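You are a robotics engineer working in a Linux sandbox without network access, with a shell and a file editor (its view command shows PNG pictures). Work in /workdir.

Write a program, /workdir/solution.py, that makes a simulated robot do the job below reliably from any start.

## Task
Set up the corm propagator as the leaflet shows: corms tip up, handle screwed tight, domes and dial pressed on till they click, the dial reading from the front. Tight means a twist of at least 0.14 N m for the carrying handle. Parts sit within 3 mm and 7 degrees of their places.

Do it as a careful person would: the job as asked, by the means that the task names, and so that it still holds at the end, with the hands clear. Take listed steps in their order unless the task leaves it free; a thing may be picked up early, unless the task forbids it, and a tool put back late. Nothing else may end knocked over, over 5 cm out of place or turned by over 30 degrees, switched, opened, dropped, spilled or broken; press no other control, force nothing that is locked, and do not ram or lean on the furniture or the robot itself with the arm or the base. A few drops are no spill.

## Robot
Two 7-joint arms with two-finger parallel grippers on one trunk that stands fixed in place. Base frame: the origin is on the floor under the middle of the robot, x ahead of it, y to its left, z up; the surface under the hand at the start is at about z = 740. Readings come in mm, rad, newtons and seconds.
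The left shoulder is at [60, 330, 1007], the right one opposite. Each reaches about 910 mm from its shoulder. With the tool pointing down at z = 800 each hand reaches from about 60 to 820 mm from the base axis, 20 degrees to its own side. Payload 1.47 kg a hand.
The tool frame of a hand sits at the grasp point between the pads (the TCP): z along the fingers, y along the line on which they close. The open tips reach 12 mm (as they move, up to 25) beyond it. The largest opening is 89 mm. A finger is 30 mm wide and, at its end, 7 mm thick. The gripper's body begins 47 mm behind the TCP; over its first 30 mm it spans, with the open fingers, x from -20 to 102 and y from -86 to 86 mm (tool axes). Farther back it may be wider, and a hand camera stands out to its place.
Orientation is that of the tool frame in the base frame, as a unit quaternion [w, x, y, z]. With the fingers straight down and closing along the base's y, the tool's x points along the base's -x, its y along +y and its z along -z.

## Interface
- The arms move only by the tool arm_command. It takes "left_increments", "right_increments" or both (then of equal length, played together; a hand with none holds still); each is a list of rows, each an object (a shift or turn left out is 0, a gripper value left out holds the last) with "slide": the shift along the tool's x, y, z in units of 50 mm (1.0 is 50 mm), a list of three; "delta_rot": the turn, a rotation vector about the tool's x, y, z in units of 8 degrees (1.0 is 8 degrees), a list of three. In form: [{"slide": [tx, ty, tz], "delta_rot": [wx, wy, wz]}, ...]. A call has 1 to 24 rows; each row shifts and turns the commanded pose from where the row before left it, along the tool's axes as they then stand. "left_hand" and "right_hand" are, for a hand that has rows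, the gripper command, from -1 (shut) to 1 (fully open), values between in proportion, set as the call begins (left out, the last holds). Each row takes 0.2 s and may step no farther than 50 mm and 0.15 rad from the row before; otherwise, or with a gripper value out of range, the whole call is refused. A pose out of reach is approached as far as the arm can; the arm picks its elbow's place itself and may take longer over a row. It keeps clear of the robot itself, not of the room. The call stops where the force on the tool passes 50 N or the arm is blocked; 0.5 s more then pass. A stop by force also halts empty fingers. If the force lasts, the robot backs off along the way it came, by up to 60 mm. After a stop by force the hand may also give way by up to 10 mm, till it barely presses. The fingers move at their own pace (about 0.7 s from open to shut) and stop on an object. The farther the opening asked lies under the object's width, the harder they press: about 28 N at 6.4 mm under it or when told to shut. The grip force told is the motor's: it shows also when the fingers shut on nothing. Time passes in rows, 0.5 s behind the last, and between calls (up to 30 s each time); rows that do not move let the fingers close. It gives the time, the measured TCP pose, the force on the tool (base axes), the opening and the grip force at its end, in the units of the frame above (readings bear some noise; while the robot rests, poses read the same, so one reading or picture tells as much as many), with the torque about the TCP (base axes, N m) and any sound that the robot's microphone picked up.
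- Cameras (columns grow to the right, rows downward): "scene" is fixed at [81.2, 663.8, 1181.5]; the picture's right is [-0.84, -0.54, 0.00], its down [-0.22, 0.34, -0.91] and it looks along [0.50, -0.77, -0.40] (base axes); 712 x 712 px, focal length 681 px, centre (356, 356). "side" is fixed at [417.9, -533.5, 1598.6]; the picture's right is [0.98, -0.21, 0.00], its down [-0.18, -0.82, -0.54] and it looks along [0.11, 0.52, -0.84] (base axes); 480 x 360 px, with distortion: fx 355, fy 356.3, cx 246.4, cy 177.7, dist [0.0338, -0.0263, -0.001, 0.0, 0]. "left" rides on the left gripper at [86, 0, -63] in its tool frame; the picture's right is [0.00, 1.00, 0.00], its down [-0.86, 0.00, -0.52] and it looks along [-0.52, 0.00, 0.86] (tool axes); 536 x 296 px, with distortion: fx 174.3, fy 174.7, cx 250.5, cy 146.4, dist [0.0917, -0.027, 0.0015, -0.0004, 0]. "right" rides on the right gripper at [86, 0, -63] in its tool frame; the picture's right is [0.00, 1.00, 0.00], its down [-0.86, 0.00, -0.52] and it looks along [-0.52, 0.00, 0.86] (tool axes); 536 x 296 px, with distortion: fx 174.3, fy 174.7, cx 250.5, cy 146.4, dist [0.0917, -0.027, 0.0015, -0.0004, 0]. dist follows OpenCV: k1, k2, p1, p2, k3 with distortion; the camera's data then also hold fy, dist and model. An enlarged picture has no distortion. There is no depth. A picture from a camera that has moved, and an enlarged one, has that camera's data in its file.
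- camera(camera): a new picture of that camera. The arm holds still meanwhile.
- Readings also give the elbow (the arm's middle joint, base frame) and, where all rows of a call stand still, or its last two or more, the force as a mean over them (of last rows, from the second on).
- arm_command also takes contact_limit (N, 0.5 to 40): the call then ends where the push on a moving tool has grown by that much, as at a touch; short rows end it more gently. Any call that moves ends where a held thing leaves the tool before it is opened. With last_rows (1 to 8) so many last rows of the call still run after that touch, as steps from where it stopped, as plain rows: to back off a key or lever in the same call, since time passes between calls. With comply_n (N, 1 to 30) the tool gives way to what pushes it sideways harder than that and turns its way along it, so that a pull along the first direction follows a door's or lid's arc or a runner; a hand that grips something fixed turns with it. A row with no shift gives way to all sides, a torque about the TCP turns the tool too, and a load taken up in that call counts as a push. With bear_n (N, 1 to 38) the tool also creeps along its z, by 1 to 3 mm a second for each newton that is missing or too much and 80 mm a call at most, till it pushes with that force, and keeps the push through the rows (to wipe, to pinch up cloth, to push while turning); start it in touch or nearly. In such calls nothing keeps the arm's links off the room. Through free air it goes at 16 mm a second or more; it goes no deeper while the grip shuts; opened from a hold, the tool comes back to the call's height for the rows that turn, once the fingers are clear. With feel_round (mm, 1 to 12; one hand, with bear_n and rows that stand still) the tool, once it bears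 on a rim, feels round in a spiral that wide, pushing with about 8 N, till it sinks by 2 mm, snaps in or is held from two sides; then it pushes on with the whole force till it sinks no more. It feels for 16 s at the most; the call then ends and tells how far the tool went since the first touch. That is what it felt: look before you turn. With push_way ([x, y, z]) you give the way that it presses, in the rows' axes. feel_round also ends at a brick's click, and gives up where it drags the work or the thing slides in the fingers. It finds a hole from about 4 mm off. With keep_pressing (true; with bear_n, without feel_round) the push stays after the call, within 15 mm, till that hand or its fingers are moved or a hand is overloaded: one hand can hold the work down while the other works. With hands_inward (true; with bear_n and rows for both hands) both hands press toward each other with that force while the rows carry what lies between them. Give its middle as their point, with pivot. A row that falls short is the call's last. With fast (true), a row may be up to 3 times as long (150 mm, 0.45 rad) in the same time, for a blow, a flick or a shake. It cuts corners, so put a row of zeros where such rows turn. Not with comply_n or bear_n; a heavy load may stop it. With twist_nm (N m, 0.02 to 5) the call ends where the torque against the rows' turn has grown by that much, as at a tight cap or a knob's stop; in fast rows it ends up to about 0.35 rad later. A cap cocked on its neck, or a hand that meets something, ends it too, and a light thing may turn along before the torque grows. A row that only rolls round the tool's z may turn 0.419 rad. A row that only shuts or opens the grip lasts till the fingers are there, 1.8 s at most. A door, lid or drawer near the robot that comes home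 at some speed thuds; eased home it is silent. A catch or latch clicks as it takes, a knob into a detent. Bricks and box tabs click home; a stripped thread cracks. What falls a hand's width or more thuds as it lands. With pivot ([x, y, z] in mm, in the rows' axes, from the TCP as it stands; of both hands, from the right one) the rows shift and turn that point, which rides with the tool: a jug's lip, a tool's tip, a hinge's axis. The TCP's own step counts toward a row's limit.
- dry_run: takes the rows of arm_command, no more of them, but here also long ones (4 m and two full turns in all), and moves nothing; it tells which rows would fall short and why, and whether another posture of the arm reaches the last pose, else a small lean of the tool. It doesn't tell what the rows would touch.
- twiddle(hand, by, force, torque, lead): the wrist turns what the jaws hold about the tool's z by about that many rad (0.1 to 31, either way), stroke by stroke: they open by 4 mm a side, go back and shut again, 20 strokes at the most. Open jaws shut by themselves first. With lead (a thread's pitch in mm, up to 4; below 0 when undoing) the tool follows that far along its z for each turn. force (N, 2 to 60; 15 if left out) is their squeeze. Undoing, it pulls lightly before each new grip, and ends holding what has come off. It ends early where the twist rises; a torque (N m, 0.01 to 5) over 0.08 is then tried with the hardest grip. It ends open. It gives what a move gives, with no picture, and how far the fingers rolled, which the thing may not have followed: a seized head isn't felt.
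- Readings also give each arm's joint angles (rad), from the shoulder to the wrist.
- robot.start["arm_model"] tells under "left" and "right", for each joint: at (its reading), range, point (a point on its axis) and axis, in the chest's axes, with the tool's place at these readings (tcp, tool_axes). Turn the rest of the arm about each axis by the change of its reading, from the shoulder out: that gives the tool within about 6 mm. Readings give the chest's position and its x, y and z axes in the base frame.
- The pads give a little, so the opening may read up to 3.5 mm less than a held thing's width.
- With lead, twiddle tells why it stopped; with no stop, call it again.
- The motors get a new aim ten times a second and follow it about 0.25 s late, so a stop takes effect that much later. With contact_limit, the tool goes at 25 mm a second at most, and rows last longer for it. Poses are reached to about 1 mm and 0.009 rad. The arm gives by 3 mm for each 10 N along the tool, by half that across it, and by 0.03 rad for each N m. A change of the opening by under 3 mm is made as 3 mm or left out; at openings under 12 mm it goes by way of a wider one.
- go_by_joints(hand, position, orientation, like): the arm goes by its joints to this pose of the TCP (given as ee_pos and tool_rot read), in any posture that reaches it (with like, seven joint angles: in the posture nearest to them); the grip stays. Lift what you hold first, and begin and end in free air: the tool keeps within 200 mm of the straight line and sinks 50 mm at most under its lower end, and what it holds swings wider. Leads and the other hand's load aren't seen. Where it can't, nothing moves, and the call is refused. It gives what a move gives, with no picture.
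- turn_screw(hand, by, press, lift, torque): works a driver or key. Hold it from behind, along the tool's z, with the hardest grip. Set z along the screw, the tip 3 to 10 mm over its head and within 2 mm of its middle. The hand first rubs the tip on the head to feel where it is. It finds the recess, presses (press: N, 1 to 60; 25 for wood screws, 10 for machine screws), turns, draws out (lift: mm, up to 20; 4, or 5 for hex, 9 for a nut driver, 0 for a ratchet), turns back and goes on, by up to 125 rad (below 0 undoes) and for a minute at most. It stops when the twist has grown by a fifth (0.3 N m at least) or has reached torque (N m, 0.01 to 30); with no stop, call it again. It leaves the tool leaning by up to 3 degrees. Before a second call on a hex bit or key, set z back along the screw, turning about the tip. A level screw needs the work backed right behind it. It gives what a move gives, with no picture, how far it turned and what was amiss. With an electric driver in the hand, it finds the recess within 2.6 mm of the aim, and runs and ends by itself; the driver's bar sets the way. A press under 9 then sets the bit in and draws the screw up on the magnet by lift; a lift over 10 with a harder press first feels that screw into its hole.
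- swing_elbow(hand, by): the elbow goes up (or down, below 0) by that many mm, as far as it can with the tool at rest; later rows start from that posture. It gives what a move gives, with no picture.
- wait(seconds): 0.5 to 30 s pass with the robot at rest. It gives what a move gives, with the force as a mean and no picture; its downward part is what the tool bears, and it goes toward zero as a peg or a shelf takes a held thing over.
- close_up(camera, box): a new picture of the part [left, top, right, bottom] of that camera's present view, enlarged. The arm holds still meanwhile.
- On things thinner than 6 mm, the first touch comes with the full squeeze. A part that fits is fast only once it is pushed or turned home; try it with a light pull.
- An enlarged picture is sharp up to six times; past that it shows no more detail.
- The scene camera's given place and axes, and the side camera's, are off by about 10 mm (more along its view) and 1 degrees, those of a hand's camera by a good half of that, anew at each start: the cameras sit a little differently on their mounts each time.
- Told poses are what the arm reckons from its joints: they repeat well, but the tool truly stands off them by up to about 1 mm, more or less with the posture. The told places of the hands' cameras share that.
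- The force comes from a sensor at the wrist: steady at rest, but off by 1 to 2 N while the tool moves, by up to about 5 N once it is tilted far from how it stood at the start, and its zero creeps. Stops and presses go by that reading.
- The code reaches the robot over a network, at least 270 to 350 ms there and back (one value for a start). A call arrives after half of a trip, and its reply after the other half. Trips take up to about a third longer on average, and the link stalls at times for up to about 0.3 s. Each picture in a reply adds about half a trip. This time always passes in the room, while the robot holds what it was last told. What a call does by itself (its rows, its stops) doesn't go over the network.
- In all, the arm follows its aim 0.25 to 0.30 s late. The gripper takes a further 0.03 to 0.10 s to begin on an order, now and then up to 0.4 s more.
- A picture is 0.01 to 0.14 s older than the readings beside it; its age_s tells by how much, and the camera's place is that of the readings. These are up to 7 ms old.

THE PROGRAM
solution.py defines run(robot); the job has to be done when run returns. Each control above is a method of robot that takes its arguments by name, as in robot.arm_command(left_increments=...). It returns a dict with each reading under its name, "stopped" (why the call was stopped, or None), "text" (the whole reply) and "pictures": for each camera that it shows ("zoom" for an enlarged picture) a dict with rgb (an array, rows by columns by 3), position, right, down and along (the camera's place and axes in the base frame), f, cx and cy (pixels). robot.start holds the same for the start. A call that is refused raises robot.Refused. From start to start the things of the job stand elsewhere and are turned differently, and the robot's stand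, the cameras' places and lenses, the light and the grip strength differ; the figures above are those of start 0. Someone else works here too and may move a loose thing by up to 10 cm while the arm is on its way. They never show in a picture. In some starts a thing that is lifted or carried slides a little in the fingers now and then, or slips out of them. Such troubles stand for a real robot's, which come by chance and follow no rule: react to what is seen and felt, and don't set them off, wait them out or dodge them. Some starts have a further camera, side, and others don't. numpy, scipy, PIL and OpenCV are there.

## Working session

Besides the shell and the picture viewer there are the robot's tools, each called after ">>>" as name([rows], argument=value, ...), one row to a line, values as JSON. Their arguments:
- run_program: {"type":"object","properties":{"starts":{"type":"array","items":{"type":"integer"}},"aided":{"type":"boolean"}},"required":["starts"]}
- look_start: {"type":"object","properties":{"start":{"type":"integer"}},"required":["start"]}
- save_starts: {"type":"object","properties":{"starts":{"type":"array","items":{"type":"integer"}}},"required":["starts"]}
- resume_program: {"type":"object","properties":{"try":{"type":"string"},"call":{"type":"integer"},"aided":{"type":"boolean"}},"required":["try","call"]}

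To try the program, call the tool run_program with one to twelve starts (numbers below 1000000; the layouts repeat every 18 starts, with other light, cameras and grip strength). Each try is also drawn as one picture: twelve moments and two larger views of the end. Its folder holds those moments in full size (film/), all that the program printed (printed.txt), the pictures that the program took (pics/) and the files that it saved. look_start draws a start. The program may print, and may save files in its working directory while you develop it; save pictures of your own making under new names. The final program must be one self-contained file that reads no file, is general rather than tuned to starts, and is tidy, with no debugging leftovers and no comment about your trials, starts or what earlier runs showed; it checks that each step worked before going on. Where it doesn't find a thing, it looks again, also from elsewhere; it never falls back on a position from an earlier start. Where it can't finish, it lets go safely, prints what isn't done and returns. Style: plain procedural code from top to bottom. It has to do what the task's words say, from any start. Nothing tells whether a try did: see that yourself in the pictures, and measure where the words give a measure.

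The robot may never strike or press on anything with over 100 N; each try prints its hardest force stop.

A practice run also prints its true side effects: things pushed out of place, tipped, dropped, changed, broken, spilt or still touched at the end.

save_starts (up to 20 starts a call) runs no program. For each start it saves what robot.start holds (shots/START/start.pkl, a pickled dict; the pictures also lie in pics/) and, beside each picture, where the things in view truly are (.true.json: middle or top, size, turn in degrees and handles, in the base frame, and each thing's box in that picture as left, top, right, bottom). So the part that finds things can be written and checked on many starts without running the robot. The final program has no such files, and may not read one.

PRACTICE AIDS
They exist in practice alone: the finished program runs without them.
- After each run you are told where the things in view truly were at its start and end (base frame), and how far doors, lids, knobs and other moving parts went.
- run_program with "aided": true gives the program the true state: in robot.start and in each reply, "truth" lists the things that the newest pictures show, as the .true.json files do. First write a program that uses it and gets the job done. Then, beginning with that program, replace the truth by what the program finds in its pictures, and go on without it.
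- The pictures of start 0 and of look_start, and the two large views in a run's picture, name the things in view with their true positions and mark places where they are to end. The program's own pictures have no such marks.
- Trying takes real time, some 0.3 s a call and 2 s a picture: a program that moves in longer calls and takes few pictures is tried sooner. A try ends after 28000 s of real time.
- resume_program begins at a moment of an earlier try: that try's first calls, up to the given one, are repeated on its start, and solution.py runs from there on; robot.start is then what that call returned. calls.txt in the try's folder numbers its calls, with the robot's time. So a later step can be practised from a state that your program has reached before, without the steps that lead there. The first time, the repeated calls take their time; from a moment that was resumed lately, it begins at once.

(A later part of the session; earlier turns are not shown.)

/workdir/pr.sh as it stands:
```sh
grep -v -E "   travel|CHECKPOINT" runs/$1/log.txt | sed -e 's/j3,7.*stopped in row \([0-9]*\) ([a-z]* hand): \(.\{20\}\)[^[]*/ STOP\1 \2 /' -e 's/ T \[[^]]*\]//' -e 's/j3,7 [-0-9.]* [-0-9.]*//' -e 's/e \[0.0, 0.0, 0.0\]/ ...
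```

>>> run_program(starts=[24,25,26,27,28,29,30,32,33,34,35,36], aided=true)

```text
start 24: the program ran to its end; ended at 1278 s after 626 calls; force stops 0; side effects: none; picture: runs/028_start24/film.png
truly, at the start (base frame, mm): propagator base middle [586.0, -14.0, 756.0], turned -75.0 degrees; green cup middle [577.0, 315.0, 762.0], turned -90.0 degrees; dark corm middle [485.0, 348.0, 761.0], turned -90.0 degrees; black corm label middle [460.0, -235.0, 769.0], turned -90.0 degrees; green cup middle [577.0, 225.0, 762.0], turned -90.0 degrees; pale corm middle [485.0, 296.0, 761.0], turned -90.0 degrees; white corm label middle [503.0, -235.0, 769.0], turned -90.0 degrees; green cup middle [660.0, 315.0, 762.0], turned -90.0 degrees; dark corm middle [485.0, 192.0, 761.0], turned -90.0 degrees; black corm label middle [460.0, -300.0, 769.0], turned -90.0 degrees; green cup middle [647.0, 190.0, 762.0], turned -112.0 degrees; pale corm middle [485.0, 244.0, 761.0], turned -90.0 degrees; white corm label middle [503.0, -300.0, 769.0], turned -90.0 degrees; clear dome middle [577.0, -265.0, 770.0], turned -90.0 degrees; clear dome middle [577.0, -355.0, 770.0], turned -90.0 degrees; clear dome middle [667.0, -245.0, 770.0], turned -131.0 degrees
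truly, at the end (base frame, mm): propagator base middle [496.0, -1.0, 756.0], turned -92.0 degrees; green cup middle [469.0, -45.0, 774.0], turned -70.0 degrees; dark corm middle [471.0, 45.0, 798.0], turned -52.0 degrees; black corm label middle [472.0, 100.0, 781.0], turned -91.0 degrees; green cup middle [555.0, 43.0, 774.0], turned 119.0 degrees; pale corm middle [468.0, -45.0, 798.0], turned -110.0 degrees; white corm label middle [467.0, -100.0, 781.0], turned 88.0 degrees; green cup middle [552.0, -47.0, 774.0], turned 6.0 degrees; dark corm middle [555.0, 44.0, 798.0], turned -152.0 degrees; black corm label middle [555.0, 98.0, 781.0], turned -92.0 degrees; green cup middle [471.0, 46.0, 774.0], turned -64.0 degrees; pale corm middle [553.0, -48.0, 798.0], turned 1.0 degrees; white corm label middle [551.0, -102.0, 781.0], turned 88.0 degrees; clear dome middle [552.0, -47.0, 812.0], turned -82.0 degrees; clear dome middle [555.0, 43.0, 812.0], turned -51.0 degrees; clear dome middle [471.0, 46.0, 812.0], turned -114.0 degrees

start 25: the program ran to its end; ended at 1301 s after 631 calls; force stops 0; side effects: none; picture: runs/028_start25/film.png
truly, at the start (base frame, mm): propagator base middle [555.0, 87.0, 756.0], turned -93.0 degrees; green cup middle [522.0, 402.0, 762.0], turned -89.0 degrees; dark corm middle [429.0, 434.0, 761.0], turned -89.0 degrees; black corm label middle [410.0, -135.0, 769.0], turned -90.0 degrees; green cup middle [523.0, 312.0, 762.0], turned -89.0 degrees; pale corm middle [430.0, 382.0, 761.0], turned -89.0 degrees; white corm label middle [453.0, -135.0, 769.0], turned -90.0 degrees; green cup middle [605.0, 403.0, 762.0], turned -89.0 degrees; dark corm middle [431.0, 278.0, 761.0], turned -89.0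 degrees; black corm label middle [410.0, -200.0, 769.0], turned -90.0 degrees; green cup middle [630.0, 319.0, 762.0], turned -34.0 degrees; pale corm middle [431.0, 330.0, 761.0], turned -89.0 degrees; white corm label middle [453.0, -200.0, 769.0], turned -90.0 degrees; clear dome middle [527.0, -165.0, 770.0], turned -90.0 degrees; clear dome middle [527.0, -255.0, 770.0], turned -90.0 degrees; clear dome middle [610.0, -165.0, 770.0], turned -90.0 degrees
truly, at the end (base frame, mm): propagator base middle [503.0, 48.0, 756.0], turned -90.0 degrees; green cup middle [561.0, 4.0, 774.0], turned 1.0 degrees; dark corm middle [560.0, 93.0, 798.0], turned 40.0 degrees; black corm label middle [559.0, 149.0, 781.0], turned 91.0 degrees; green cup middle [560.0, 93.0, 774.0], turned 111.0 degrees; pale corm middle [476.0, 3.0, 798.0], turned -113.0 degrees; white corm label middle [561.0, -52.0, 781.0], turned -90.0 degrees; green cup middle [476.0, 3.0, 774.0], turned -79.0 degrees; dark corm middle [476.0, 94.0, 798.0], turned -40.0 degrees; black corm label middle [475.0, 147.0, 781.0], turned -90.0 degrees; green cup middle [476.0, 93.0, 774.0], turned -134.0 degrees; pale corm middle [561.0, 5.0, 798.0], turned 0.0 degrees; white corm label middle [475.0, -52.0, 781.0], turned -90.0 degrees; clear dome middle [476.0, 93.0, 812.0], turned -90.0 degrees; clear dome middle [476.0, 3.0, 812.0], turned -59.0 degrees; clear dome middle [561.0, 4.0, 812.0], turned -89.0 degrees

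start 26: the program ran to its end; ended at 6711 s after 3644 calls; force stops 0; side effects: none; picture: runs/028_start26/film.png
truly, at the start (base frame, mm): propagator base middle [575.0, 95.0, 756.0], turned -87.0 degrees; green cup middle [577.0, 415.0, 762.0], turned -90.0 degrees; dark corm middle [485.0, 448.0, 761.0], turned -90.0 degrees; black corm label middle [460.0, -135.0, 769.0], turned -90.0 degrees; green cup middle [579.0, 269.0, 762.0], turned 146.0 degrees; pale corm middle [485.0, 396.0, 761.0], turned -90.0 degrees; white corm label middle [503.0, -135.0, 769.0], turned -90.0 degrees; green cup middle [660.0, 415.0, 762.0], turned -90.0 degrees; dark corm middle [485.0, 292.0, 761.0], turned -90.0 degrees; black corm label middle [460.0, -200.0, 769.0], turned -90.0 degrees; green cup middle [669.0, 313.0, 762.0], turned 178.0 degrees; pale corm middle [485.0, 344.0, 761.0], turned -90.0 degrees; white corm label middle [503.0, -200.0, 769.0], turned -90.0 degrees; clear dome middle [577.0, -165.0, 770.0], turned -90.0 degrees; clear dome middle [577.0, -255.0, 770.0], turned -90.0 degrees; clear dome middle [660.0, -165.0, 770.0], turned -90.0 degrees
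truly, at the end (base frame, mm): propagator base middle [477.0, 48.0, 756.0], turned -91.0 degrees; green cup middle [533.0, 2.0, 774.0], turned -85.0 degrees; dark corm middle [536.0, 92.0, 798.0], turned -151.0 degrees; black corm label middle [452.0, 148.0, 781.0], turned -91.0 degrees; green cup middle [535.0, 92.0, 774.0], turned 173.0 degrees; pale corm middle [450.0, 3.0, 798.0], turned -142.0 degrees; white corm label middle [532.0, -53.0, 781.0], turned -91.0 degrees; green cup middle [449.0, 4.0, 774.0], turned -26.0 degrees; dark corm middle [443.0, 99.0, 773.0], turned -175.0 degrees; black corm label middle [403.0, -175.0, 750.0], turned -122.0 degrees; green cup middle [662.0, 270.0, 762.0], turned -171.0 degrees; pale corm middle [533.0, 0.0, 798.0], turned -125.0 degrees; white corm label middle [448.0, -51.0, 781.0], turned 89.0 degrees; clear dome middle [449.0, 4.0, 812.0], turned -71.0 degrees; clear dome middle [454.0, 100.0, 798.0], turned -60.0 degrees; clear dome middle [533.0, 2.0, 812.0], turned -72.0 degrees

start 27: the program ran to its end; ended at 1292 s after 631 calls; force stops 0; side effects: none; picture: runs/028_start27/film.png
truly, at the start (base frame, mm): propagator base middle [607.0, 27.0, 756.0], turned -76.0 degrees; green cup middle [558.0, 356.0, 762.0], turned -89.0 degrees; dark corm middle [466.0, 388.0, 761.0], turned -89.0 degrees; black corm label middle [460.0, -185.0, 769.0], turned -90.0 degrees; green cup middle [579.0, 234.0, 762.0], turned 3.0 degrees; pale corm middle [467.0, 336.0, 761.0], turned -89.0 degrees; white corm label middle [503.0, -185.0, 769.0], turned -90.0 degrees; green cup middle [641.0, 357.0, 762.0], turned -89.0 degrees; dark corm middle [468.0, 232.0, 761.0], turned -89.0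 degrees; black corm label middle [460.0, -250.0, 769.0], turned -90.0 degrees; green cup middle [658.0, 237.0, 762.0], turned -40.0 degrees; pale corm middle [467.0, 284.0, 761.0], turned -89.0 degrees; white corm label middle [503.0, -250.0, 769.0], turned -90.0 degrees; clear dome middle [577.0, -215.0, 770.0], turned -90.0 degrees; clear dome middle [577.0, -305.0, 770.0], turned -90.0 degrees; clear dome middle [660.0, -215.0, 770.0], turned -90.0 degrees
truly, at the end (base frame, mm): propagator base middle [506.0, 3.0, 756.0], turned -87.0 degrees; green cup middle [565.0, -39.0, 774.0], turned 14.0 degrees; dark corm middle [516.0, 66.0, 764.0], turned 79.0 degrees; black corm label middle [473.0, 102.0, 781.0], turned -87.0 degrees; green cup middle [477.0, 47.0, 774.0], turned -20.0 degrees; pale corm middle [482.0, -43.0, 798.0], turned -97.0 degrees; white corm label middle [482.0, -98.0, 781.0], turned 92.0 degrees; green cup middle [561.0, 50.0, 774.0], turned 113.0 degrees; dark corm middle [561.0, 50.0, 798.0], turned 72.0 degrees; black corm label middle [557.0, 105.0, 781.0], turned -88.0 degrees; green cup middle [481.0, -43.0, 774.0], turned -7.0 degrees; pale corm middle [565.0, -39.0, 798.0], turned 5.0 degrees; white corm label middle [566.0, -94.0, 781.0], turned 93.0 degrees; clear dome middle [481.0, -43.0, 812.0], turned -68.0 degrees; clear dome middle [477.0, 47.0, 812.0], turned -65.0 degrees; clear dome middle [565.0, -39.0, 812.0], turned -78.0 degrees

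start 28: the program ran to its end; ended at 1249 s after 596 calls; force stops 0; side effects: none; picture: runs/028_start28/film.png
truly, at the start (base frame, mm): propagator base middle [630.0, 9.0, 756.0], turned 87.0 degrees; green cup middle [623.0, 360.0, 762.0], turned -94.0 degrees; dark corm middle [533.0, 399.0, 761.0], turned -94.0 degrees; black corm label middle [510.0, -185.0, 769.0], turned -90.0 degrees; green cup middle [617.0, 270.0, 762.0], turned -94.0 degrees; pale corm middle [530.0, 347.0, 761.0], turned -94.0 degrees; white corm label middle [553.0, -185.0, 769.0], turned -90.0 degrees; green cup middle [705.0, 354.0, 762.0], turned -94.0 degrees; dark corm middle [523.0, 243.0, 761.0], turned -94.0 degrees; black corm label middle [510.0, -250.0, 769.0], turned -90.0 degrees; green cup middle [700.0, 264.0, 762.0], turned -94.0 degrees; pale corm middle [526.0, 295.0, 761.0], turned -94.0 degrees; white corm label middle [553.0, -250.0, 769.0], turned -90.0 degrees; clear dome middle [627.0, -215.0, 770.0], turned -90.0 degrees; clear dome middle [627.0, -305.0, 770.0], turned -90.0 degrees; clear dome middle [710.0, -215.0, 770.0], turned -90.0 degrees
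truly, at the end (base frame, mm): propagator base middle [519.0, 0.0, 756.0], turned -91.0 degrees; green cup middle [492.0, -44.0, 774.0], turned -74.0 degrees; dark corm middle [493.0, 47.0, 798.0], turned -65.0 degrees; black corm label middle [494.0, 101.0, 781.0], turned -91.0 degrees; green cup middle [577.0, 45.0, 774.0], turned 115.0 degrees; pale corm middle [576.0, -44.0, 798.0], turned -15.0 degrees; white corm label middle [491.0, -99.0, 781.0], turned 89.0 degrees; green cup middle [493.0, 47.0, 774.0], turned -35.0 degrees; dark corm middle [577.0, 46.0, 798.0], turned 64.0 degrees; black corm label middle [578.0, 100.0, 781.0], turned -91.0 degrees; green cup middle [576.0, -45.0, 774.0], turned 6.0 degrees; pale corm middle [492.0, -44.0, 798.0], turned -105.0 degrees; white corm label middle [574.0, -100.0, 781.0], turned 89.0 degrees; clear dome middle [577.0, 45.0, 812.0], turned -61.0 degrees; clear dome middle [492.0, -44.0, 812.0], turned -50.0 degrees; clear dome middle [576.0, -45.0, 812.0], turned -81.0 degrees

start 29: the program ran to its end; ended at 1325 s after 624 calls; force stops 0; side effects: none; picture: runs/028_start29/film.png
truly, at the start (base frame, mm): propagator base middle [722.0, 34.0, 756.0], turned -83.0 degrees; green cup middle [677.0, 365.0, 762.0], turned -90.0 degrees; dark corm middle [585.0, 398.0, 761.0], turned -90.0 degrees; black corm label middle [560.0, -185.0, 769.0], turned -90.0 degrees; green cup middle [677.0, 275.0, 762.0], turned -90.0 degrees; pale corm middle [585.0, 346.0, 761.0], turned -90.0 degrees; white corm label middle [603.0, -185.0, 769.0], turned -90.0 degrees; green cup middle [760.0, 365.0, 762.0], turned -90.0 degrees; dark corm middle [585.0, 242.0, 761.0], turned -90.0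 degrees; black corm label middle [560.0, -250.0, 769.0], turned -90.0 degrees; green cup middle [746.0, 227.0, 762.0], turned -91.0 degrees; pale corm middle [585.0, 294.0, 761.0], turned -90.0 degrees; white corm label middle [603.0, -250.0, 769.0], turned -90.0 degrees; clear dome middle [677.0, -215.0, 770.0], turned -90.0 degrees; clear dome middle [677.0, -305.0, 770.0], turned -90.0 degrees; clear dome middle [760.0, -215.0, 770.0], turned -90.0 degrees
truly, at the end (base frame, mm): propagator base middle [581.0, 2.0, 756.0], turned -87.0 degrees; green cup middle [636.0, 50.0, 774.0], turned 112.0 degrees; dark corm middle [552.0, 47.0, 798.0], turned -58.0 degrees; black corm label middle [633.0, 105.0, 781.0], turned 93.0 degrees; green cup middle [640.0, -39.0, 774.0], turned 24.0 degrees; pale corm middle [640.0, -39.0, 798.0], turned 3.0 degrees; white corm label middle [558.0, -98.0, 781.0], turned 93.0 degrees; green cup middle [552.0, 47.0, 774.0], turned 161.0 degrees; dark corm middle [635.0, 49.0, 798.0], turned 72.0 degrees; black corm label middle [547.0, 101.0, 781.0], turned -87.0 degrees; green cup middle [556.0, -43.0, 774.0], turned -59.0 degrees; pale corm middle [557.0, -43.0, 798.0], turned -98.0 degrees; white corm label middle [644.0, -94.0, 781.0], turned 93.0 degrees; clear dome middle [640.0, -39.0, 812.0], turned -80.0 degrees; clear dome middle [636.0, 50.0, 812.0], turned -46.0 degrees; clear dome middle [556.0, -43.0, 812.0], turned -67.0 degrees

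start 30: the program ran to its end; ended at 1233 s after 604 calls; force stops 0; side effects: none; picture: runs/028_start30/film.png
truly, at the start (base frame, mm): propagator base middle [656.0, 66.0, 756.0], turned -93.0 degrees; green cup middle [619.0, 422.0, 762.0], turned -84.0 degrees; dark corm middle [524.0, 445.0, 761.0], turned -84.0 degrees; black corm label middle [510.0, -135.0, 769.0], turned -90.0 degrees; green cup middle [628.0, 332.0, 762.0], turned -84.0 degrees; pale corm middle [529.0, 393.0, 761.0], turned -84.0 degrees; white corm label middle [553.0, -135.0, 769.0], turned -90.0 degrees; green cup middle [701.0, 430.0, 762.0], turned -84.0 degrees; dark corm middle [540.0, 290.0, 761.0], turned -84.0 degrees; black corm label middle [510.0, -200.0, 769.0], turned -90.0 degrees; green cup middle [708.0, 317.0, 762.0], turned 99.0 degrees; pale corm middle [534.0, 342.0, 761.0], turned -84.0 degrees; white corm label middle [553.0, -200.0, 769.0], turned -90.0 degrees; clear dome middle [627.0, -165.0, 770.0], turned -90.0 degrees; clear dome middle [627.0, -255.0, 770.0], turned -90.0 degrees; clear dome middle [710.0, -165.0, 770.0], turned -90.0 degrees
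truly, at the end (base frame, mm): propagator base middle [522.0, 48.0, 756.0], turned -89.0 degrees; green cup middle [579.0, 94.0, 774.0], turned 106.0 degrees; dark corm middle [495.0, 93.0, 798.0], turned -63.0 degrees; black corm label middle [579.0, 148.0, 781.0], turned 91.0 degrees; green cup middle [580.0, 4.0, 774.0], turned 17.0 degrees; pale corm middle [495.0, 3.0, 798.0], turned -105.0 degrees; white corm label middle [580.0, -52.0, 781.0], turned -89.0 degrees; green cup middle [495.0, 93.0, 774.0], turned -34.0 degrees; dark corm middle [578.0, 94.0, 798.0], turned 75.0 degrees; black corm label middle [494.0, 148.0, 781.0], turned -89.0 degrees; green cup middle [496.0, 3.0, 774.0], turned 119.0 degrees; pale corm middle [580.0, 5.0, 798.0], turned -3.0 degrees; white corm label middle [495.0, -52.0, 781.0], turned 91.0 degrees; clear dome middle [580.0, 4.0, 812.0], turned -89.0 degrees; clear dome middle [496.0, 3.0, 812.0], turned -59.0 degrees; clear dome middle [495.0, 93.0, 812.0], turned -80.0 degrees

start 32: the program ran to its end; ended at 1304 s after 615 calls; force stops 0; side effects: none; picture: runs/028_start32/film.png
truly, at the start (base frame, mm): propagator base middle [619.0, -29.0, 756.0], turned 79.0 degrees; green cup middle [567.0, 319.0, 762.0], turned -86.0 degrees; dark corm middle [473.0, 345.0, 761.0], turned -86.0 degrees; black corm label middle [460.0, -235.0, 769.0], turned -90.0 degrees; green cup middle [565.0, 252.0, 762.0], turned 89.0 degrees; pale corm middle [477.0, 293.0, 761.0], turned -86.0 degrees; white corm label middle [503.0, -235.0, 769.0], turned -90.0 degrees; green cup middle [650.0, 325.0, 762.0], turned -86.0 degrees; dark corm middle [485.0, 189.0, 761.0], turned -86.0 degrees; black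 corm label middle [460.0, -300.0, 769.0], turned -90.0 degrees; green cup middle [680.0, 187.0, 762.0], turned 28.0 degrees; pale corm middle [481.0, 241.0, 761.0], turned -86.0 degrees; white corm label middle [503.0, -300.0, 769.0], turned -90.0 degrees; clear dome middle [564.0, -275.0, 770.0], turned -123.0 degrees; clear dome middle [577.0, -355.0, 770.0], turned -90.0 degrees; clear dome middle [660.0, -265.0, 770.0], turned -90.0 degrees
truly, at the end (base frame, mm): propagator base middle [501.0, -2.0, 756.0], turned -90.0 degrees; green cup middle [559.0, 44.0, 774.0], turned 84.0 degrees; dark corm middle [475.0, 45.0, 798.0], turned -55.0 degrees; black corm label middle [474.0, 98.0, 781.0], turned -90.0 degrees; green cup middle [473.0, -46.0, 774.0], turned 119.0 degrees; pale corm middle [559.0, -47.0, 798.0], turned 3.0 degrees; white corm label middle [475.0, -101.0, 781.0], turned 90.0 degrees; green cup middle [558.0, -46.0, 774.0], turned 14.0 degrees; dark corm middle [558.0, 44.0, 798.0], turned -156.0 degrees; black corm label middle [558.0, 98.0, 781.0], turned -90.0 degrees; green cup middle [474.0, 44.0, 774.0], turned -62.0 degrees; pale corm middle [474.0, -47.0, 798.0], turned -86.0 degrees; white corm label middle [558.0, -101.0, 781.0], turned 90.0 degrees; clear dome middle [559.0, 44.0, 812.0], turned -94.0 degrees; clear dome middle [473.0, -46.0, 812.0], turned -50.0 degrees; clear dome middle [558.0, -46.0, 812.0], turned -80.0 degrees

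start 33: the program ran to its end; ended at 1354 s after 643 calls; force stops 0; side effects: prop meter on the floor; picture: runs/028_start33/film.png
truly, at the start (base frame, mm): propagator base middle [646.0, -35.0, 756.0], turned -93.0 degrees; green cup middle [626.0, 310.0, 762.0], turned -85.0 degrees; dark corm middle [531.0, 335.0, 761.0], turned -85.0 degrees; black corm label middle [510.0, -235.0, 769.0], turned -90.0 degrees; green cup middle [633.0, 220.0, 762.0], turned -85.0 degrees; pale corm middle [536.0, 283.0, 761.0], turned -85.0 degrees; white corm label middle [553.0, -235.0, 769.0], turned -90.0 degrees; green cup middle [708.0, 317.0, 762.0], turned -85.0 degrees; dark corm middle [545.0, 179.0, 761.0], turned -85.0 degrees; black corm label middle [510.0, -300.0, 769.0], turned -90.0 degrees; green cup middle [720.0, 186.0, 762.0], turned 118.0 degrees; pale corm middle [540.0, 231.0, 761.0], turned -85.0 degrees; white corm label middle [553.0, -300.0, 769.0], turned -90.0 degrees; clear dome middle [627.0, -265.0, 770.0], turned -90.0 degrees; clear dome middle [627.0, -355.0, 770.0], turned -90.0 degrees; clear dome middle [710.0, -265.0, 770.0], turned -90.0 degrees
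truly, at the end (base frame, mm): propagator base middle [522.0, -6.0, 756.0], turned -92.0 degrees; green cup middle [494.0, -50.0, 774.0], turned -68.0 degrees; dark corm middle [581.0, 37.0, 798.0], turned 62.0 degrees; black corm label middle [499.0, 96.0, 781.0], turned -92.0 degrees; green cup middle [578.0, -52.0, 774.0], turned 22.0 degrees; pale corm middle [578.0, -51.0, 798.0], turned 2.0 degrees; white corm label middle [493.0, -104.0, 781.0], turned 88.0 degrees; green cup middle [581.0, 38.0, 774.0], turned 113.0 degrees; dark corm middle [497.0, 41.0, 798.0], turned -56.0 degrees; black corm label middle [582.0, 92.0, 781.0], turned -92.0 degrees; green cup middle [497.0, 41.0, 774.0], turned 37.0 degrees; pale corm middle [494.0, -50.0, 798.0], turned -88.0 degrees; white corm label middle [575.0, -107.0, 781.0], turned 88.0 degrees; clear dome middle [581.0, 38.0, 812.0], turned -62.0 degrees; clear dome middle [494.0, -50.0, 812.0], turned -52.0 degrees; clear dome middle [578.0, -52.0, 812.0], turned -82.0 degrees

start 34: the program ran to its end; ended at 1249 s after 604 calls; force stops 0; side effects: none; picture: runs/028_start34/film.png
truly, at the start (base frame, mm): propagator base middle [612.0, -26.0, 756.0], turned -88.0 degrees; green cup middle [577.0, 302.0, 762.0], turned -90.0 degrees; dark corm middle [484.0, 335.0, 761.0], turned -90.0 degrees; black corm label middle [460.0, -235.0, 769.0], turned -90.0 degrees; green cup middle [577.0, 212.0, 762.0], turned -90.0 degrees; pale corm middle [485.0, 283.0, 761.0], turned -90.0 degrees; white corm label middle [503.0, -235.0, 769.0], turned -90.0 degrees; green cup middle [660.0, 303.0, 762.0], turned -90.0 degrees; dark corm middle [485.0, 179.0, 761.0], turned -90.0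 degrees; black corm label middle [460.0, -300.0, 769.0], turned -90.0 degrees; green cup middle [646.0, 193.0, 762.0], turned 27.0 degrees; pale corm middle [485.0, 231.0, 761.0], turned -90.0 degrees; white corm label middle [503.0, -300.0, 769.0], turned -90.0 degrees; clear dome middle [579.0, -254.0, 770.0], turned 77.0 degrees; clear dome middle [595.0, -344.0, 770.0], turned 97.0 degrees; clear dome middle [660.0, -265.0, 770.0], turned -90.0 degrees
truly, at the end (base frame, mm): propagator base middle [502.0, -3.0, 756.0], turned -91.0 degrees; green cup middle [474.0, -47.0, 774.0], turned -70.0 degrees; dark corm middle [476.0, 43.0, 798.0], turned -60.0 degrees; black corm label middle [478.0, 98.0, 781.0], turned -91.0 degrees; green cup middle [560.0, 41.0, 774.0], turned 120.0 degrees; pale corm middle [558.0, -47.0, 798.0], turned 0.0 degrees; white corm label middle [473.0, -102.0, 781.0], turned 89.0 degrees; green cup middle [558.0, -48.0, 774.0], turned 6.0 degrees; dark corm middle [560.0, 41.0, 798.0], turned -176.0 degrees; black corm label middle [562.0, 96.0, 781.0], turned -91.0 degrees; green cup middle [476.0, 43.0, 774.0], turned 96.0 degrees; pale corm middle [474.0, -48.0, 798.0], turned -89.0 degrees; white corm label middle [557.0, -104.0, 781.0], turned 89.0 degrees; clear dome middle [560.0, 41.0, 812.0], turned 107.0 degrees; clear dome middle [474.0, -47.0, 812.0], turned 137.0 degrees; clear dome middle [558.0, -48.0, 812.0], turned -81.0 degrees

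start 35: the program ran to its end; ended at 1262 s after 600 calls; force stops 0; side effects: none; picture: runs/028_start35/film.png
truly, at the start (base frame, mm): propagator base middle [578.0, 69.0, 756.0], turned -177.0 degrees; green cup middle [559.0, 408.0, 762.0], turned -85.0 degrees; dark corm middle [465.0, 433.0, 761.0], turned -85.0 degrees; black corm label middle [460.0, -135.0, 769.0], turned -90.0 degrees; green cup middle [567.0, 318.0, 762.0], turned -85.0 degrees; pale corm middle [469.0, 381.0, 761.0], turned -85.0 degrees; white corm label middle [503.0, -135.0, 769.0], turned -90.0 degrees; green cup middle [642.0, 415.0, 762.0], turned -85.0 degrees; dark corm middle [478.0, 278.0, 761.0], turned -85.0 degrees; black corm label middle [460.0, -200.0, 769.0], turned -90.0 degrees; green cup middle [658.0, 289.0, 762.0], turned -114.0 degrees; pale corm middle [474.0, 329.0, 761.0], turned -85.0 degrees; white corm label middle [503.0, -200.0, 769.0], turned -90.0 degrees; clear dome middle [577.0, -165.0, 770.0], turned -90.0 degrees; clear dome middle [577.0, -255.0, 770.0], turned -90.0 degrees; clear dome middle [660.0, -165.0, 770.0], turned -90.0 degrees
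truly, at the end (base frame, mm): propagator base middle [503.0, 48.0, 756.0], turned -90.0 degrees; green cup middle [560.0, 4.0, 774.0], turned 5.0 degrees; dark corm middle [561.0, 93.0, 798.0], turned 41.0 degrees; black corm label middle [561.0, 148.0, 781.0], turned 90.0 degrees; green cup middle [561.0, 93.0, 774.0], turned 113.0 degrees; pale corm middle [476.0, 4.0, 798.0], turned -106.0 degrees; white corm label middle [561.0, -52.0, 781.0], turned -90.0 degrees; green cup middle [476.0, 3.0, 774.0], turned -75.0 degrees; dark corm middle [477.0, 95.0, 798.0], turned -38.0 degrees; black corm label middle [477.0, 149.0, 781.0], turned -90.0 degrees; green cup middle [477.0, 94.0, 774.0], turned -57.0 degrees; pale corm middle [560.0, 4.0, 798.0], turned -4.0 degrees; white corm label middle [476.0, -52.0, 781.0], turned -90.0 degrees; clear dome middle [476.0, 3.0, 812.0], turned -70.0 degrees; clear dome middle [477.0, 94.0, 812.0], turned -81.0 degrees; clear dome middle [560.0, 4.0, 812.0], turned -90.0 degrees

start 36: the program ran to its end; ended at 1263 s after 597 calls; force stops 0; side effects: none; picture: runs/028_start36/film.png
truly, at the start (base frame, mm): propagator base middle [578.0, -25.0, 756.0], turned 28.0 degrees; green cup middle [578.0, 317.0, 762.0], turned -90.0 degrees; dark corm middle [487.0, 350.0, 761.0], turned -90.0 degrees; black corm label middle [460.0, -235.0, 769.0], turned -90.0 degrees; green cup middle [578.0, 227.0, 762.0], turned -90.0 degrees; pale corm middle [486.0, 298.0, 761.0], turned -90.0 degrees; white corm label middle [503.0, -235.0, 769.0], turned -90.0 degrees; green cup middle [661.0, 316.0, 762.0], turned -90.0 degrees; dark corm middle [486.0, 194.0, 761.0], turned -90.0 degrees;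 black corm label middle [460.0, -300.0, 769.0], turned -90.0 degrees; green cup middle [684.0, 238.0, 762.0], turned -108.0 degrees; pale corm middle [486.0, 246.0, 761.0], turned -90.0 degrees; white corm label middle [503.0, -300.0, 769.0], turned -90.0 degrees; clear dome middle [577.0, -265.0, 770.0], turned -90.0 degrees; clear dome middle [577.0, -355.0, 770.0], turned -90.0 degrees; clear dome middle [675.0, -248.0, 770.0], turned -169.0 degrees
truly, at the end (base frame, mm): propagator base middle [501.0, 1.0, 756.0], turned -91.0 degrees; green cup middle [559.0, 46.0, 774.0], turned 109.0 degrees; dark corm middle [475.0, 47.0, 798.0], turned -61.0 degrees; black corm label middle [475.0, 101.0, 781.0], turned -91.0 degrees; green cup middle [558.0, -44.0, 774.0], turned 20.0 degrees; pale corm middle [474.0, -44.0, 798.0], turned -101.0 degrees; white corm label middle [473.0, -99.0, 781.0], turned 89.0 degrees; green cup middle [474.0, -44.0, 774.0], turned -81.0 degrees; dark corm middle [559.0, 45.0, 798.0], turned -151.0 degrees; black corm label middle [560.0, 100.0, 781.0], turned -90.0 degrees; green cup middle [475.0, 46.0, 774.0], turned 152.0 degrees; pale corm middle [558.0, -43.0, 798.0], turned 0.0 degrees; white corm label middle [556.0, -99.0, 781.0], turned 90.0 degrees; clear dome middle [558.0, -44.0, 812.0], turned -80.0 degrees; clear dome middle [559.0, 46.0, 812.0], turned -50.0 degrees; clear dome middle [475.0, 46.0, 812.0], turned -149.0 degrees
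```

```bash
cd /workdir; for s in 24 25 26 27 28 29 30 32 33 34 35 36; do echo "== $s" $(grep -h -E "REFUSED|LOST|SKIPPED|RETRY|bumped" runs/028_start$s/log.txt | cut -d' ' -f1-3 | uniq -c | tr -s ' \n' ' ') "|" $(grep -h -o -E "hardest press[^']*|heard[^']*" runs/028_start$s/trace.txt | sort | uniq -c) "|" $(grep -h "^carried" runs/028_start$s/log.txt | awk '{for(i=1;i<=NF;i++) if($i=="slid" && $(i+1)>1.5) print $2,$(i+1)}' | uniq -c| head -8); done;  grep -B9 -A12 "LOST" runs/028_start33/log.txt | cut -c1-330
```

```text
== 24 1 LOST black label | 5 heard: snap |
== 25 | 5 heard: snap | 1 label 3.9
== 26 2 RETRY handle 0 1 RETRY handle 1.2 1 RETRY handle -1.2 2 RETRY handle 0 1 RETRY handle 2.5 1 RETRY handle -2.5 1 RETRY handle 4 1 LOST handle [496.9 1 SKIPPED handle 2 RETRY cup 0 1 RETRY cup 1.2 1 RETRY cup -1.2 2 RETRY cup 0 1 RETRY cup 2.5 1 RETRY cup -2.5 1 RETRY cup 4 1 RETRY cup -4 2 RETRY cup 0 1 RETRY cup 1.2 1 RETRY cup -1.2 2 RETRY cup 0 1 RETRY cup 2.5 1 RETRY cup -2.5 1 RETRY cup 4 1 RETRY cup -4 2 RETRY cup 0 1 RETRY cup 1.2 1 RETRY cup -1.2 2 RETRY cup 0 1 RETRY cup 2.5 1 RETRY cup -2.5 1 RETRY cup 4 1 RETRY cup -4 2 RETRY cup 0 1 RETRY cup 1.2 1 RETRY cup -1.2 2 RETRY cup 0 1 RETRY cup 2.5 1 RETRY cup -2.5 1 RETRY cup 4 1 RETRY cup -4 2 RETRY cup 0 1 RETRY cup 1.2 1 RETRY cup -1.2 2 RETRY cup 0 1 RETRY cup 2.5 1 RETRY cup -2.5 1 RETRY cup 4 1 RETRY cup -4 2 RETRY cup 0 1 RETRY cup 1.2 1 RETRY cup -1.2 2 RETRY cup 0 1 RETRY cup 2.5 1 RETRY cup -2.5 1 RETRY cup 4 1 RETRY cup -4 2 RETRY cup 0 1 RETRY cup 1.2 1 RETRY cup -1.2 2 RETRY cup 0 1 RETRY cup 2.5 1 RETRY cup -2.5 1 RETRY cup 4 1 RETRY cup -4 2 RETRY cup 0 1 RETRY cup 1.2 1 RETRY cup -1.2 2 RETRY cup 0 1 RETRY cup 2.5 1 RETRY cup -2.5 1 RETRY cup 4 1 RETRY cup -4 2 RETRY cup 0 1 RETRY cup 1.2 1 RETRY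 cup -1.2 2 RETRY cup 0 1 RETRY cup 2.5 1 RETRY cup -2.5 1 RETRY cup 4 1 RETRY cup -4 1 SKIPPED cup 50 RETRY dark corm 2 RETRY dome 0 1 RETRY dome 1.2 1 RETRY dome -1.2 2 RETRY dome 0 1 RETRY dome 2.5 1 RETRY dome -2.5 1 RETRY dome 4 1 RETRY dome -4 2 RETRY dome 0 1 RETRY dome 1.2 1 RETRY dome -1.2 2 RETRY dome 0 1 RETRY dome 2.5 1 RETRY dome -2.5 1 RETRY dome 4 1 RETRY dome -4 2 RETRY dome 0 1 RETRY dome 1.2 1 RETRY dome -1.2 2 RETRY dome 0 1 RETRY dome 2.5 1 RETRY dome -2.5 1 RETRY dome 4 1 LOST dome [450.6 1 SKIPPED dome 1 SKIPPED black label 1 LOST black label | 4 heard: snap | 1 handle 1.6 1 dome 1.9 1 label 1.6
== 27 1 LOST dark corm 1 SKIPPED dark corm | 5 heard: snap | 1 corm 3.3 1 dome 2.2
== 28 | 5 heard: snap |
== 29 | 5 heard: snap | 2 label 1.6
== 30 | 5 heard: snap |
== 32 | 5 heard: snap |
== 33 1 LOST dial [446.6 1 SKIPPED dial 1 LOST black label | 4 heard: snap 1 heard: thud |
== 34 | 5 heard: snap |
== 35 | 5 heard: snap |
== 36 | 5 heard: snap |
   swing [-0.4 -0.8  0.1] 273.0 [506.7, -277.2, 995.1] e [0.0, 0.0, 0.0] yaw -18.0 F [0.1, 0.6, -0.7] T [-0.09, 0.0, 0.0] gap 88.9 0.0 j3,7 -0.284 -2.545  []
   travel 274.6 [507.7, -275.9, 995.2] e [0.6, 0.5, 0.1] yaw -18.0 F [-0.1, 0.4, -0.6] T [-0.06, -0.03, -0.01] gap 88.9 0.0 j3,7 -0.283 -2.545  []
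plan dial 19.0 (array([ 559., -368.,  744.]), ('right', 0, np.float64(-31.152626433403512), np.float64(-31.86442756580044)))
   travel 279.1 [558.9, -366.9, 995.3] e [0.2, 0.9, 0.2] yaw -31.2 F [-0.3, 0.2, -0.4] T [-0.03, -0.04, 0.01] gap 45.8 0.0 j3,7 -0.435 -2.698  []
   travel 282.0 [559.0, -367.5, 816.9] e [0.3, 0.3, -0.0] yaw -31.2 F [-0.2, 0.0, -0.4] T [0.01, -0.02, 0.01] gap 45.8 0.0 j3,7 -0.363 -2.787  []
hover dial 0.87 dial [558.98, -367.64, 743.97] yaw -91.15 lean 0.00 match 0.98/134 moved [ 0.3  0.2 -0. ] 
   shut 295.4 [559.0, -368.2, 777.1] e [0.0, -0.6, 0.2] yaw -30.8 F [-0.1, 0.1, 0.0] T [0.01, -0.02, 0.01] gap 33.6 28.3 j3,7 -0.361 -2.847  []
   travel 299.2 [559.0, -367.6, 841.7] e [0.0, 0.0, -0.4] yaw -30.8 F [0.0, 0.2, -0.6] T [-0.02, 0.0, 0.01] gap 33.6 28.2 j3,7 -0.393 -2.782  []
   travel 302.7 [446.6, -4.4, 839.8] e [0.0, 0.0, 0.0] yaw -31.9 F [-0.5, 0.3, -0.4] T [-0.03, -0.06, 0.01] gap 0.0 22.2 j3,7 -0.124 -1.92 stopped in row 14 (right hand): the held thing left the tool; the commanded pose is now th []
LOST dial [446.6  -4.4 839.8] elbow: [156.0, -236.8, 1273.0]
right joints allow a turn about the tool's z of: [5.585, -1.222]
chest position: [0.2, -0.1, 1006.9]
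chest axes: [[1.0, 0.0, 0.0], [0.0, 1.0, 0.0], [0.0, 0.0, 1.0]]
stopped in row 14 (right hand): the held thing left the tool; the commanded pose is now the measured one
[]
   swing [ 0.1 -1.1 -0.5] 311.1 [507.2, -277.5, 994.5] e [0.0, 0.0, 0.0] yaw -18.3 F [0.7, 0.0, -0.7] T [-0.01, 0.09, -0.01] gap 45.5 0.0 j3,7 -0.337 -2.532  []
   travel 312.6 [507.3, -275.5, 995.6] e [0.2, 0.9, 0.6] yaw -18.0 F [-0.1, 0.3, -0.4] T [-0.03, -0.02, 0.0] gap 88.9 0.1 j3,7 -0.335 -2.541  []
    missing {'dial': 1}
plan dial -50 None
   travel 317.1 [537.9, -227.3, 995.9] e [-0.2, 1.3, 0.9] yaw -48.0 F [0.1, 0.3, -0.6] T [-0.06, 0.0, 0.0] gap 88.9 0.0 j3,7 -0.227 -1.913  []
    missing {'dial': 1}
    weak [('dome', [710.0, -356.0, 744.0], 0.54)]
--
plan label 24.4 (array([ 508., -235.,  744.]), ('right', 0, np.float64(266.5200518921587), np.float64(-91.87422040782845)))
   swing [-0.5  0.3 -0.3] 1261.8 [507.7, -234.3, 979.7] e [0.0, 0.0, 0.0] yaw -93.4 F [0.6, 0.1, -0.2] T [0.0, 0.09, 0.01] gap 88.9 0.2 j3,7 -0.136 -1.292  []
   travel 1263.3 [508.5, -234.9, 979.9] e [0.3, -0.3, 0.2] yaw -93.5 F [0.7, -0.3, -0.2] T [0.05, 0.11, 0.0] gap 15.7 0.1 j3,7 -0.138 -1.295  []
   travel 1265.9 [508.4, -234.3, 842.6] e [0.2, 0.3, 0.1] yaw -93.5 F [0.9, 0.1, -0.3] T [0.0, 0.13, 0.0] gap 15.7 0.0 j3,7 -0.127 -1.321  []
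hover black label 0.82 label [509.41, -234.59, 744.01] yaw 89.82 lean 0.00 match 1.00/191 moved [1.2 0.  0. ] TRUE-EST [0.6, -0.4, -0.0] yaw -90.0 tilt 0
   shut 1276.2 [509.6, -234.2, 802.4] e [0.2, 0.4, -0.1] yaw -90.2 F [0.9, 0.3, 0.0] T [-0.02, 0.13, 0.0] gap 2.8 24.8 j3,7 -0.112 -1.391  []
   travel 1280.5 [509.0, -234.1, 941.5] e [-0.4, 0.2, 0.5] yaw -90.3 F [0.6, 0.5, -0.1] T [-0.07, 0.1, -0.01] gap 0.0 22.5 j3,7 -0.108 -1.356  []
   travel 1284.2 [498.4, 95.9, 940.2] e [0.1, -0.4, -0.8] yaw -91.9 F [0.3, -0.1, -0.4] T [0.02, 0.05, 0.01] gap 0.0 22.7 j3,7 0.141 -0.726  []
   travel 1286.3 [498.1, 96.1, 844.6] e [-0.2, -0.2, -0.4] yaw -91.9 F [0.7, 0.1, 0.0] T [0.0, 0.11, -0.01] gap 0.0 22.9 j3,7 0.101 -0.728  []
LOST black label [498.1  96.1 844.6] 
right_gripper_force: 22.9
right_joint angles: [0.689, 0.602, 0.101, 1.567, -0.066, 0.979, -0.728]
right_elbow: [217.9, -192.8, 1219.1]
right joints allow a turn about the tool's z of: [4.189, -2.793]
chest position: [0.2, -0.1, 1006.9]
chest axes: [[1.0, 0.0, 0.0], [0.0, 1.0, 0.0], [0.0, 0.0, 1.0]]
[{'name': 'white corm label', 'centre': [575.0, -107.0, 781.0], 'size': [32.0, 3.0, 50.0], 'yaw': 88.0, 'tilt': 4, 'foot_top_z': [756.0, 806.0]}]
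   swing [-0.2 -0.  -0.1] 1295.9 [506.9, -276.4, 994.9] e [0.0, 0.0, 0.0] yaw -18.0 F [0.6, 0.3, -0.2] T [-0.05, 0.09, -0.01] gap 16.1 0.2 j3,7 -0.232 -2.557  []
   travel 1297.4 [507.2, -276.8, 994.8] e [0.1, -0.4, -0.2] yaw -18.0 F [0.7, 0.5, -0.6] T [-0.08, 0.09, -0.02] gap 88.9 0.0 j3,7 -0.23 -2.555  []
    missing {'dial': 1}
plan label 24.4 (array([ 508., -235.,  744.]), ('right', 0, np.float64(265.37487489430225), np.float64(-91.87422040782845)))
   swing [0.3 0.1 0.2] 1301.1 [508.5, -234.5, 980.2] e [0.0, 0.0, 0.0] yaw -94.6 F [0.7, -0.6, -0.3] T [0.08, 0.1, 0.0] gap 88.9 0.2 j3,7 -0.133 -1.278  []
```

```bash
cd /workdir; sh pr.sh 028_start27 | grep -A22 "===== dark corm \[-45. -42"; echo; sh pr.sh 028_start26 | grep -A30 "===== cup \[-45. -42" | cut -c1-170
```

```text
===== dark corm [-45. -42.  41.] 755.9
   swing [ 0.4 -1.   0.1] 761.5 [441.1, 273.9, 995.1]  yaw 17.4 F [0.9, 0.6, -0.9] gap 27.6 0.0   []
plan corm 25.6 (array([465., 387., 744.]), ('left', 0, (430.0), (-17.46610776080952)))
hover dark corm 0.80 corm [465.65, 387.79, 744.0] yaw 90.00 lean 0.00 match 0.99/83 moved [ 0.3  0.4 -0. ] TRUE-EST [0.3, 0.2, 0.0] yaw -89.0 tilt 0
   shut 781.2 [465.4, 388.0, 781.8] e [-0.3, 0.2, 0.3] yaw 70.0 F [0.9, 0.7, -0.8] gap 15.1 22.1   []
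LOST dark corm [476.8  47.1 849.7] w: [45.0, -338.0, 1304.0]
left joints allow a turn about the tool's z of: [0.175, -6.283]
chest position: [-0.1, 0.1, 1007.0]
chest axes: [[1.0, 0.0001, 0.0], [-0.0001, 1.0, 0.0], [0.0, 0.0, 1.0]]
stopped in row 13 (left hand): the held thing left the tool; the commanded pose is now the measured one
[{'name': 'dark corm', 'centre': [516.0, 66.0, 764.0], 'size': [16.0, 16.0, 34.0], 'yaw': 79.0, 'tilt': 90, 'foot_top_z': [754.0, 774.0]}]
   swing [ 0.5 -1.6  0.1] 796.6 [441.2, 273.3, 995.1]  yaw 17.3 F [0.8, 0.8, -0.6] gap 28.1 0.0   []
    missing {'dark corm': 1}
plan corm -50 None
    missing {'dark corm': 1}
plan corm -50 None
    missing {'dark corm': 1}
plan corm -50 None
    missing {'dark corm': 1}
plan corm -50 None
    missing {'dark corm': 1}
plan corm -50 None
    missing {'dark corm': 1}

===== cup [-45. -42.  16.] 781.6
   swing [-0.4  0.1  0.3] 787.7 [463.6, 322.7, 995.3]  yaw 24.1 F [-0.4, 0.6, 0.4] gap 61.7 0.1   []
plan cup 25.4 (array([668., 312., 744.]), ('left', 0, (390.0), (48.80655254360411)))
   swing [ 0.8 -0.1 -0.1] 792.5 [669.1, 312.3, 979.9]  yaw 30.1 F [0.1, 0.1, -0.2] gap 88.7 0.0   []
hover cup 0.89 cup [668.77, 313.45, 743.91] yaw 90.00 lean 0.00 match 0.99/210 moved [ 0.5  1.  -0.1] TRUE-EST [0.2, -0.5, 0.1] yaw 178.0 tilt 0
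   shut 811.0 [668.5, 313.5, 788.8] e [-0.3, 0.0, -0.3] yaw 30.0 F [-0.2, 0.1, -0.4] gap 45.9 28.0   []
see base [491.98, 48.88, 739.17] yaw -91.30 lean 0.00 match 0.82/548 moved [ 0.5  0.6 -0.2]
carried cup [452.1, 95.13, 785.19] yaw 108.54 lean 0.33 match 0.98/174 slid 0.5 TRUE-EST [0.1, -0.9, 0.3] yaw -163.0 tilt 0
near base [491.75, 48.86, 739.18] yaw -91.30 lean 0.00 match 0.69/91 off [-0.2 -0.   0. ] TRUE-EST [-14.8, -0.9, 16.8] yaw -91.0 tilt 0
   lower [-1.5  0.3 13.6] 833.2 [448.7, 95.0, 814.5]  yaw 48.5 F [-0.8, 0.8, 1.6] gap 45.3 26.5  STOP3 the force on the too []
   lower [-1.   1.1 13.3] 835.0 [449.4, 95.4, 814.2]  yaw 48.5 F [-0.4, 0.6, 0.8] gap 45.3 26.4  STOP5 the force on the too []
RETRY cup 0 0
see base [491.91, 48.66, 739.01] yaw -91.34 lean 0.00 match 0.81/544 moved [-0.1 -0.2 -0.2]
carried cup [450.56, 94.13, 781.58] yaw 108.39 lean 0.50 match 0.35/170 slid -0.1 TRUE-EST [0.6, 0.0, 16.5] yaw -165.0 tilt 6
near base [491.94, 48.34, 739.0] yaw -91.34 lean 0.00 match 0.64/93 off [ 0.  -0.3 -0. ] TRUE-EST [-14.9, -0.3, 17.0] yaw -91.0 tilt 0
   lower [ 0.3  0.2 13.6] 850.8 [450.9, 94.1, 814.5]  yaw 48.5 F [0.4, 0.1, -0.2] gap 45.3 26.3  STOP3 the force on the too []
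   lower [ 0.7  0.4 13.6] 852.5 [451.3, 94.3, 814.5]  yaw 48.5 F [-0.1, 0.1, 0.2] gap 45.3 26.7  STOP4 the force on the too []
RETRY cup 0 0
see base [491.68, 48.71, 738.87] yaw -91.30 lean 0.00 match 0.81/549 moved [-0.2  0.  -0.1]
carried cup [450.01, 94.12, 780.34] yaw 108.90 lean 0.40 match 0.34/169 slid -0.0 TRUE-EST [1.1, -0.1, 16.7] yaw -165.0 tilt 6
near base [491.71, 48.42, 738.84] yaw -91.30 lean 0.00 match 0.66/96 off [ 0.  -0.3 -0. ] TRUE-EST [-14.7, -0.4, 17.2] yaw -91.0 tilt 0
   lower [ 0.2  0.7 13.3] 872.7 [451.4, 95.6, 814.2]  yaw 49.0 F [0.3, 0.1, -0.3] gap 45.3 26.2  STOP3 the force on the too []
   lower [ 0.4  0.6 13.2] 874.4 [451.6, 95.5, 814.1]  yaw 49.0 F [0.1, 0.1, 0.0] gap 45.3 26.4  STOP4 the force on the too []
RETRY cup 1.2 0
see base [492.0, 48.78, 738.82] yaw -91.29 lean 0.00 match 0.81/553 moved [ 0.3  0.1 -0.1]
carried cup [449.95, 94.73, 780.61] yaw 108.90 lean 0.40 match 0.33/170 slid -0.2 TRUE-EST [1.1, -0.6, 16.6] yaw -165.0 tilt 6
near base [491.95, 48.52, 738.79] yaw -91.29 lean 0.00 match 0.65/98 off [-0.  -0.3 -0. ] TRUE-EST [-14.9, -0.5, 17.2] yaw -91.0 tilt 0
   lower [-0.1  0.5 13.8] 893.0 [449.6, 93.6, 814.7]  yaw 49.0 F [0.1, -0.1, 0.0] gap 45.3 26.4  STOP3 the force on the too []
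   lower [ 0.2  0.7 13.8] 894.7 [450.0, 93.9, 814.7]  yaw 49.0 F [0.2, -0.2, 0.0] gap 45.3 26.6  STOP4 the force on the too []
RETRY cup -1.2 0
see base [492.01, 48.75, 738.81] yaw -91.30 lean 0.00 match 0.80/553 moved [ 0. -0. -0.]
```

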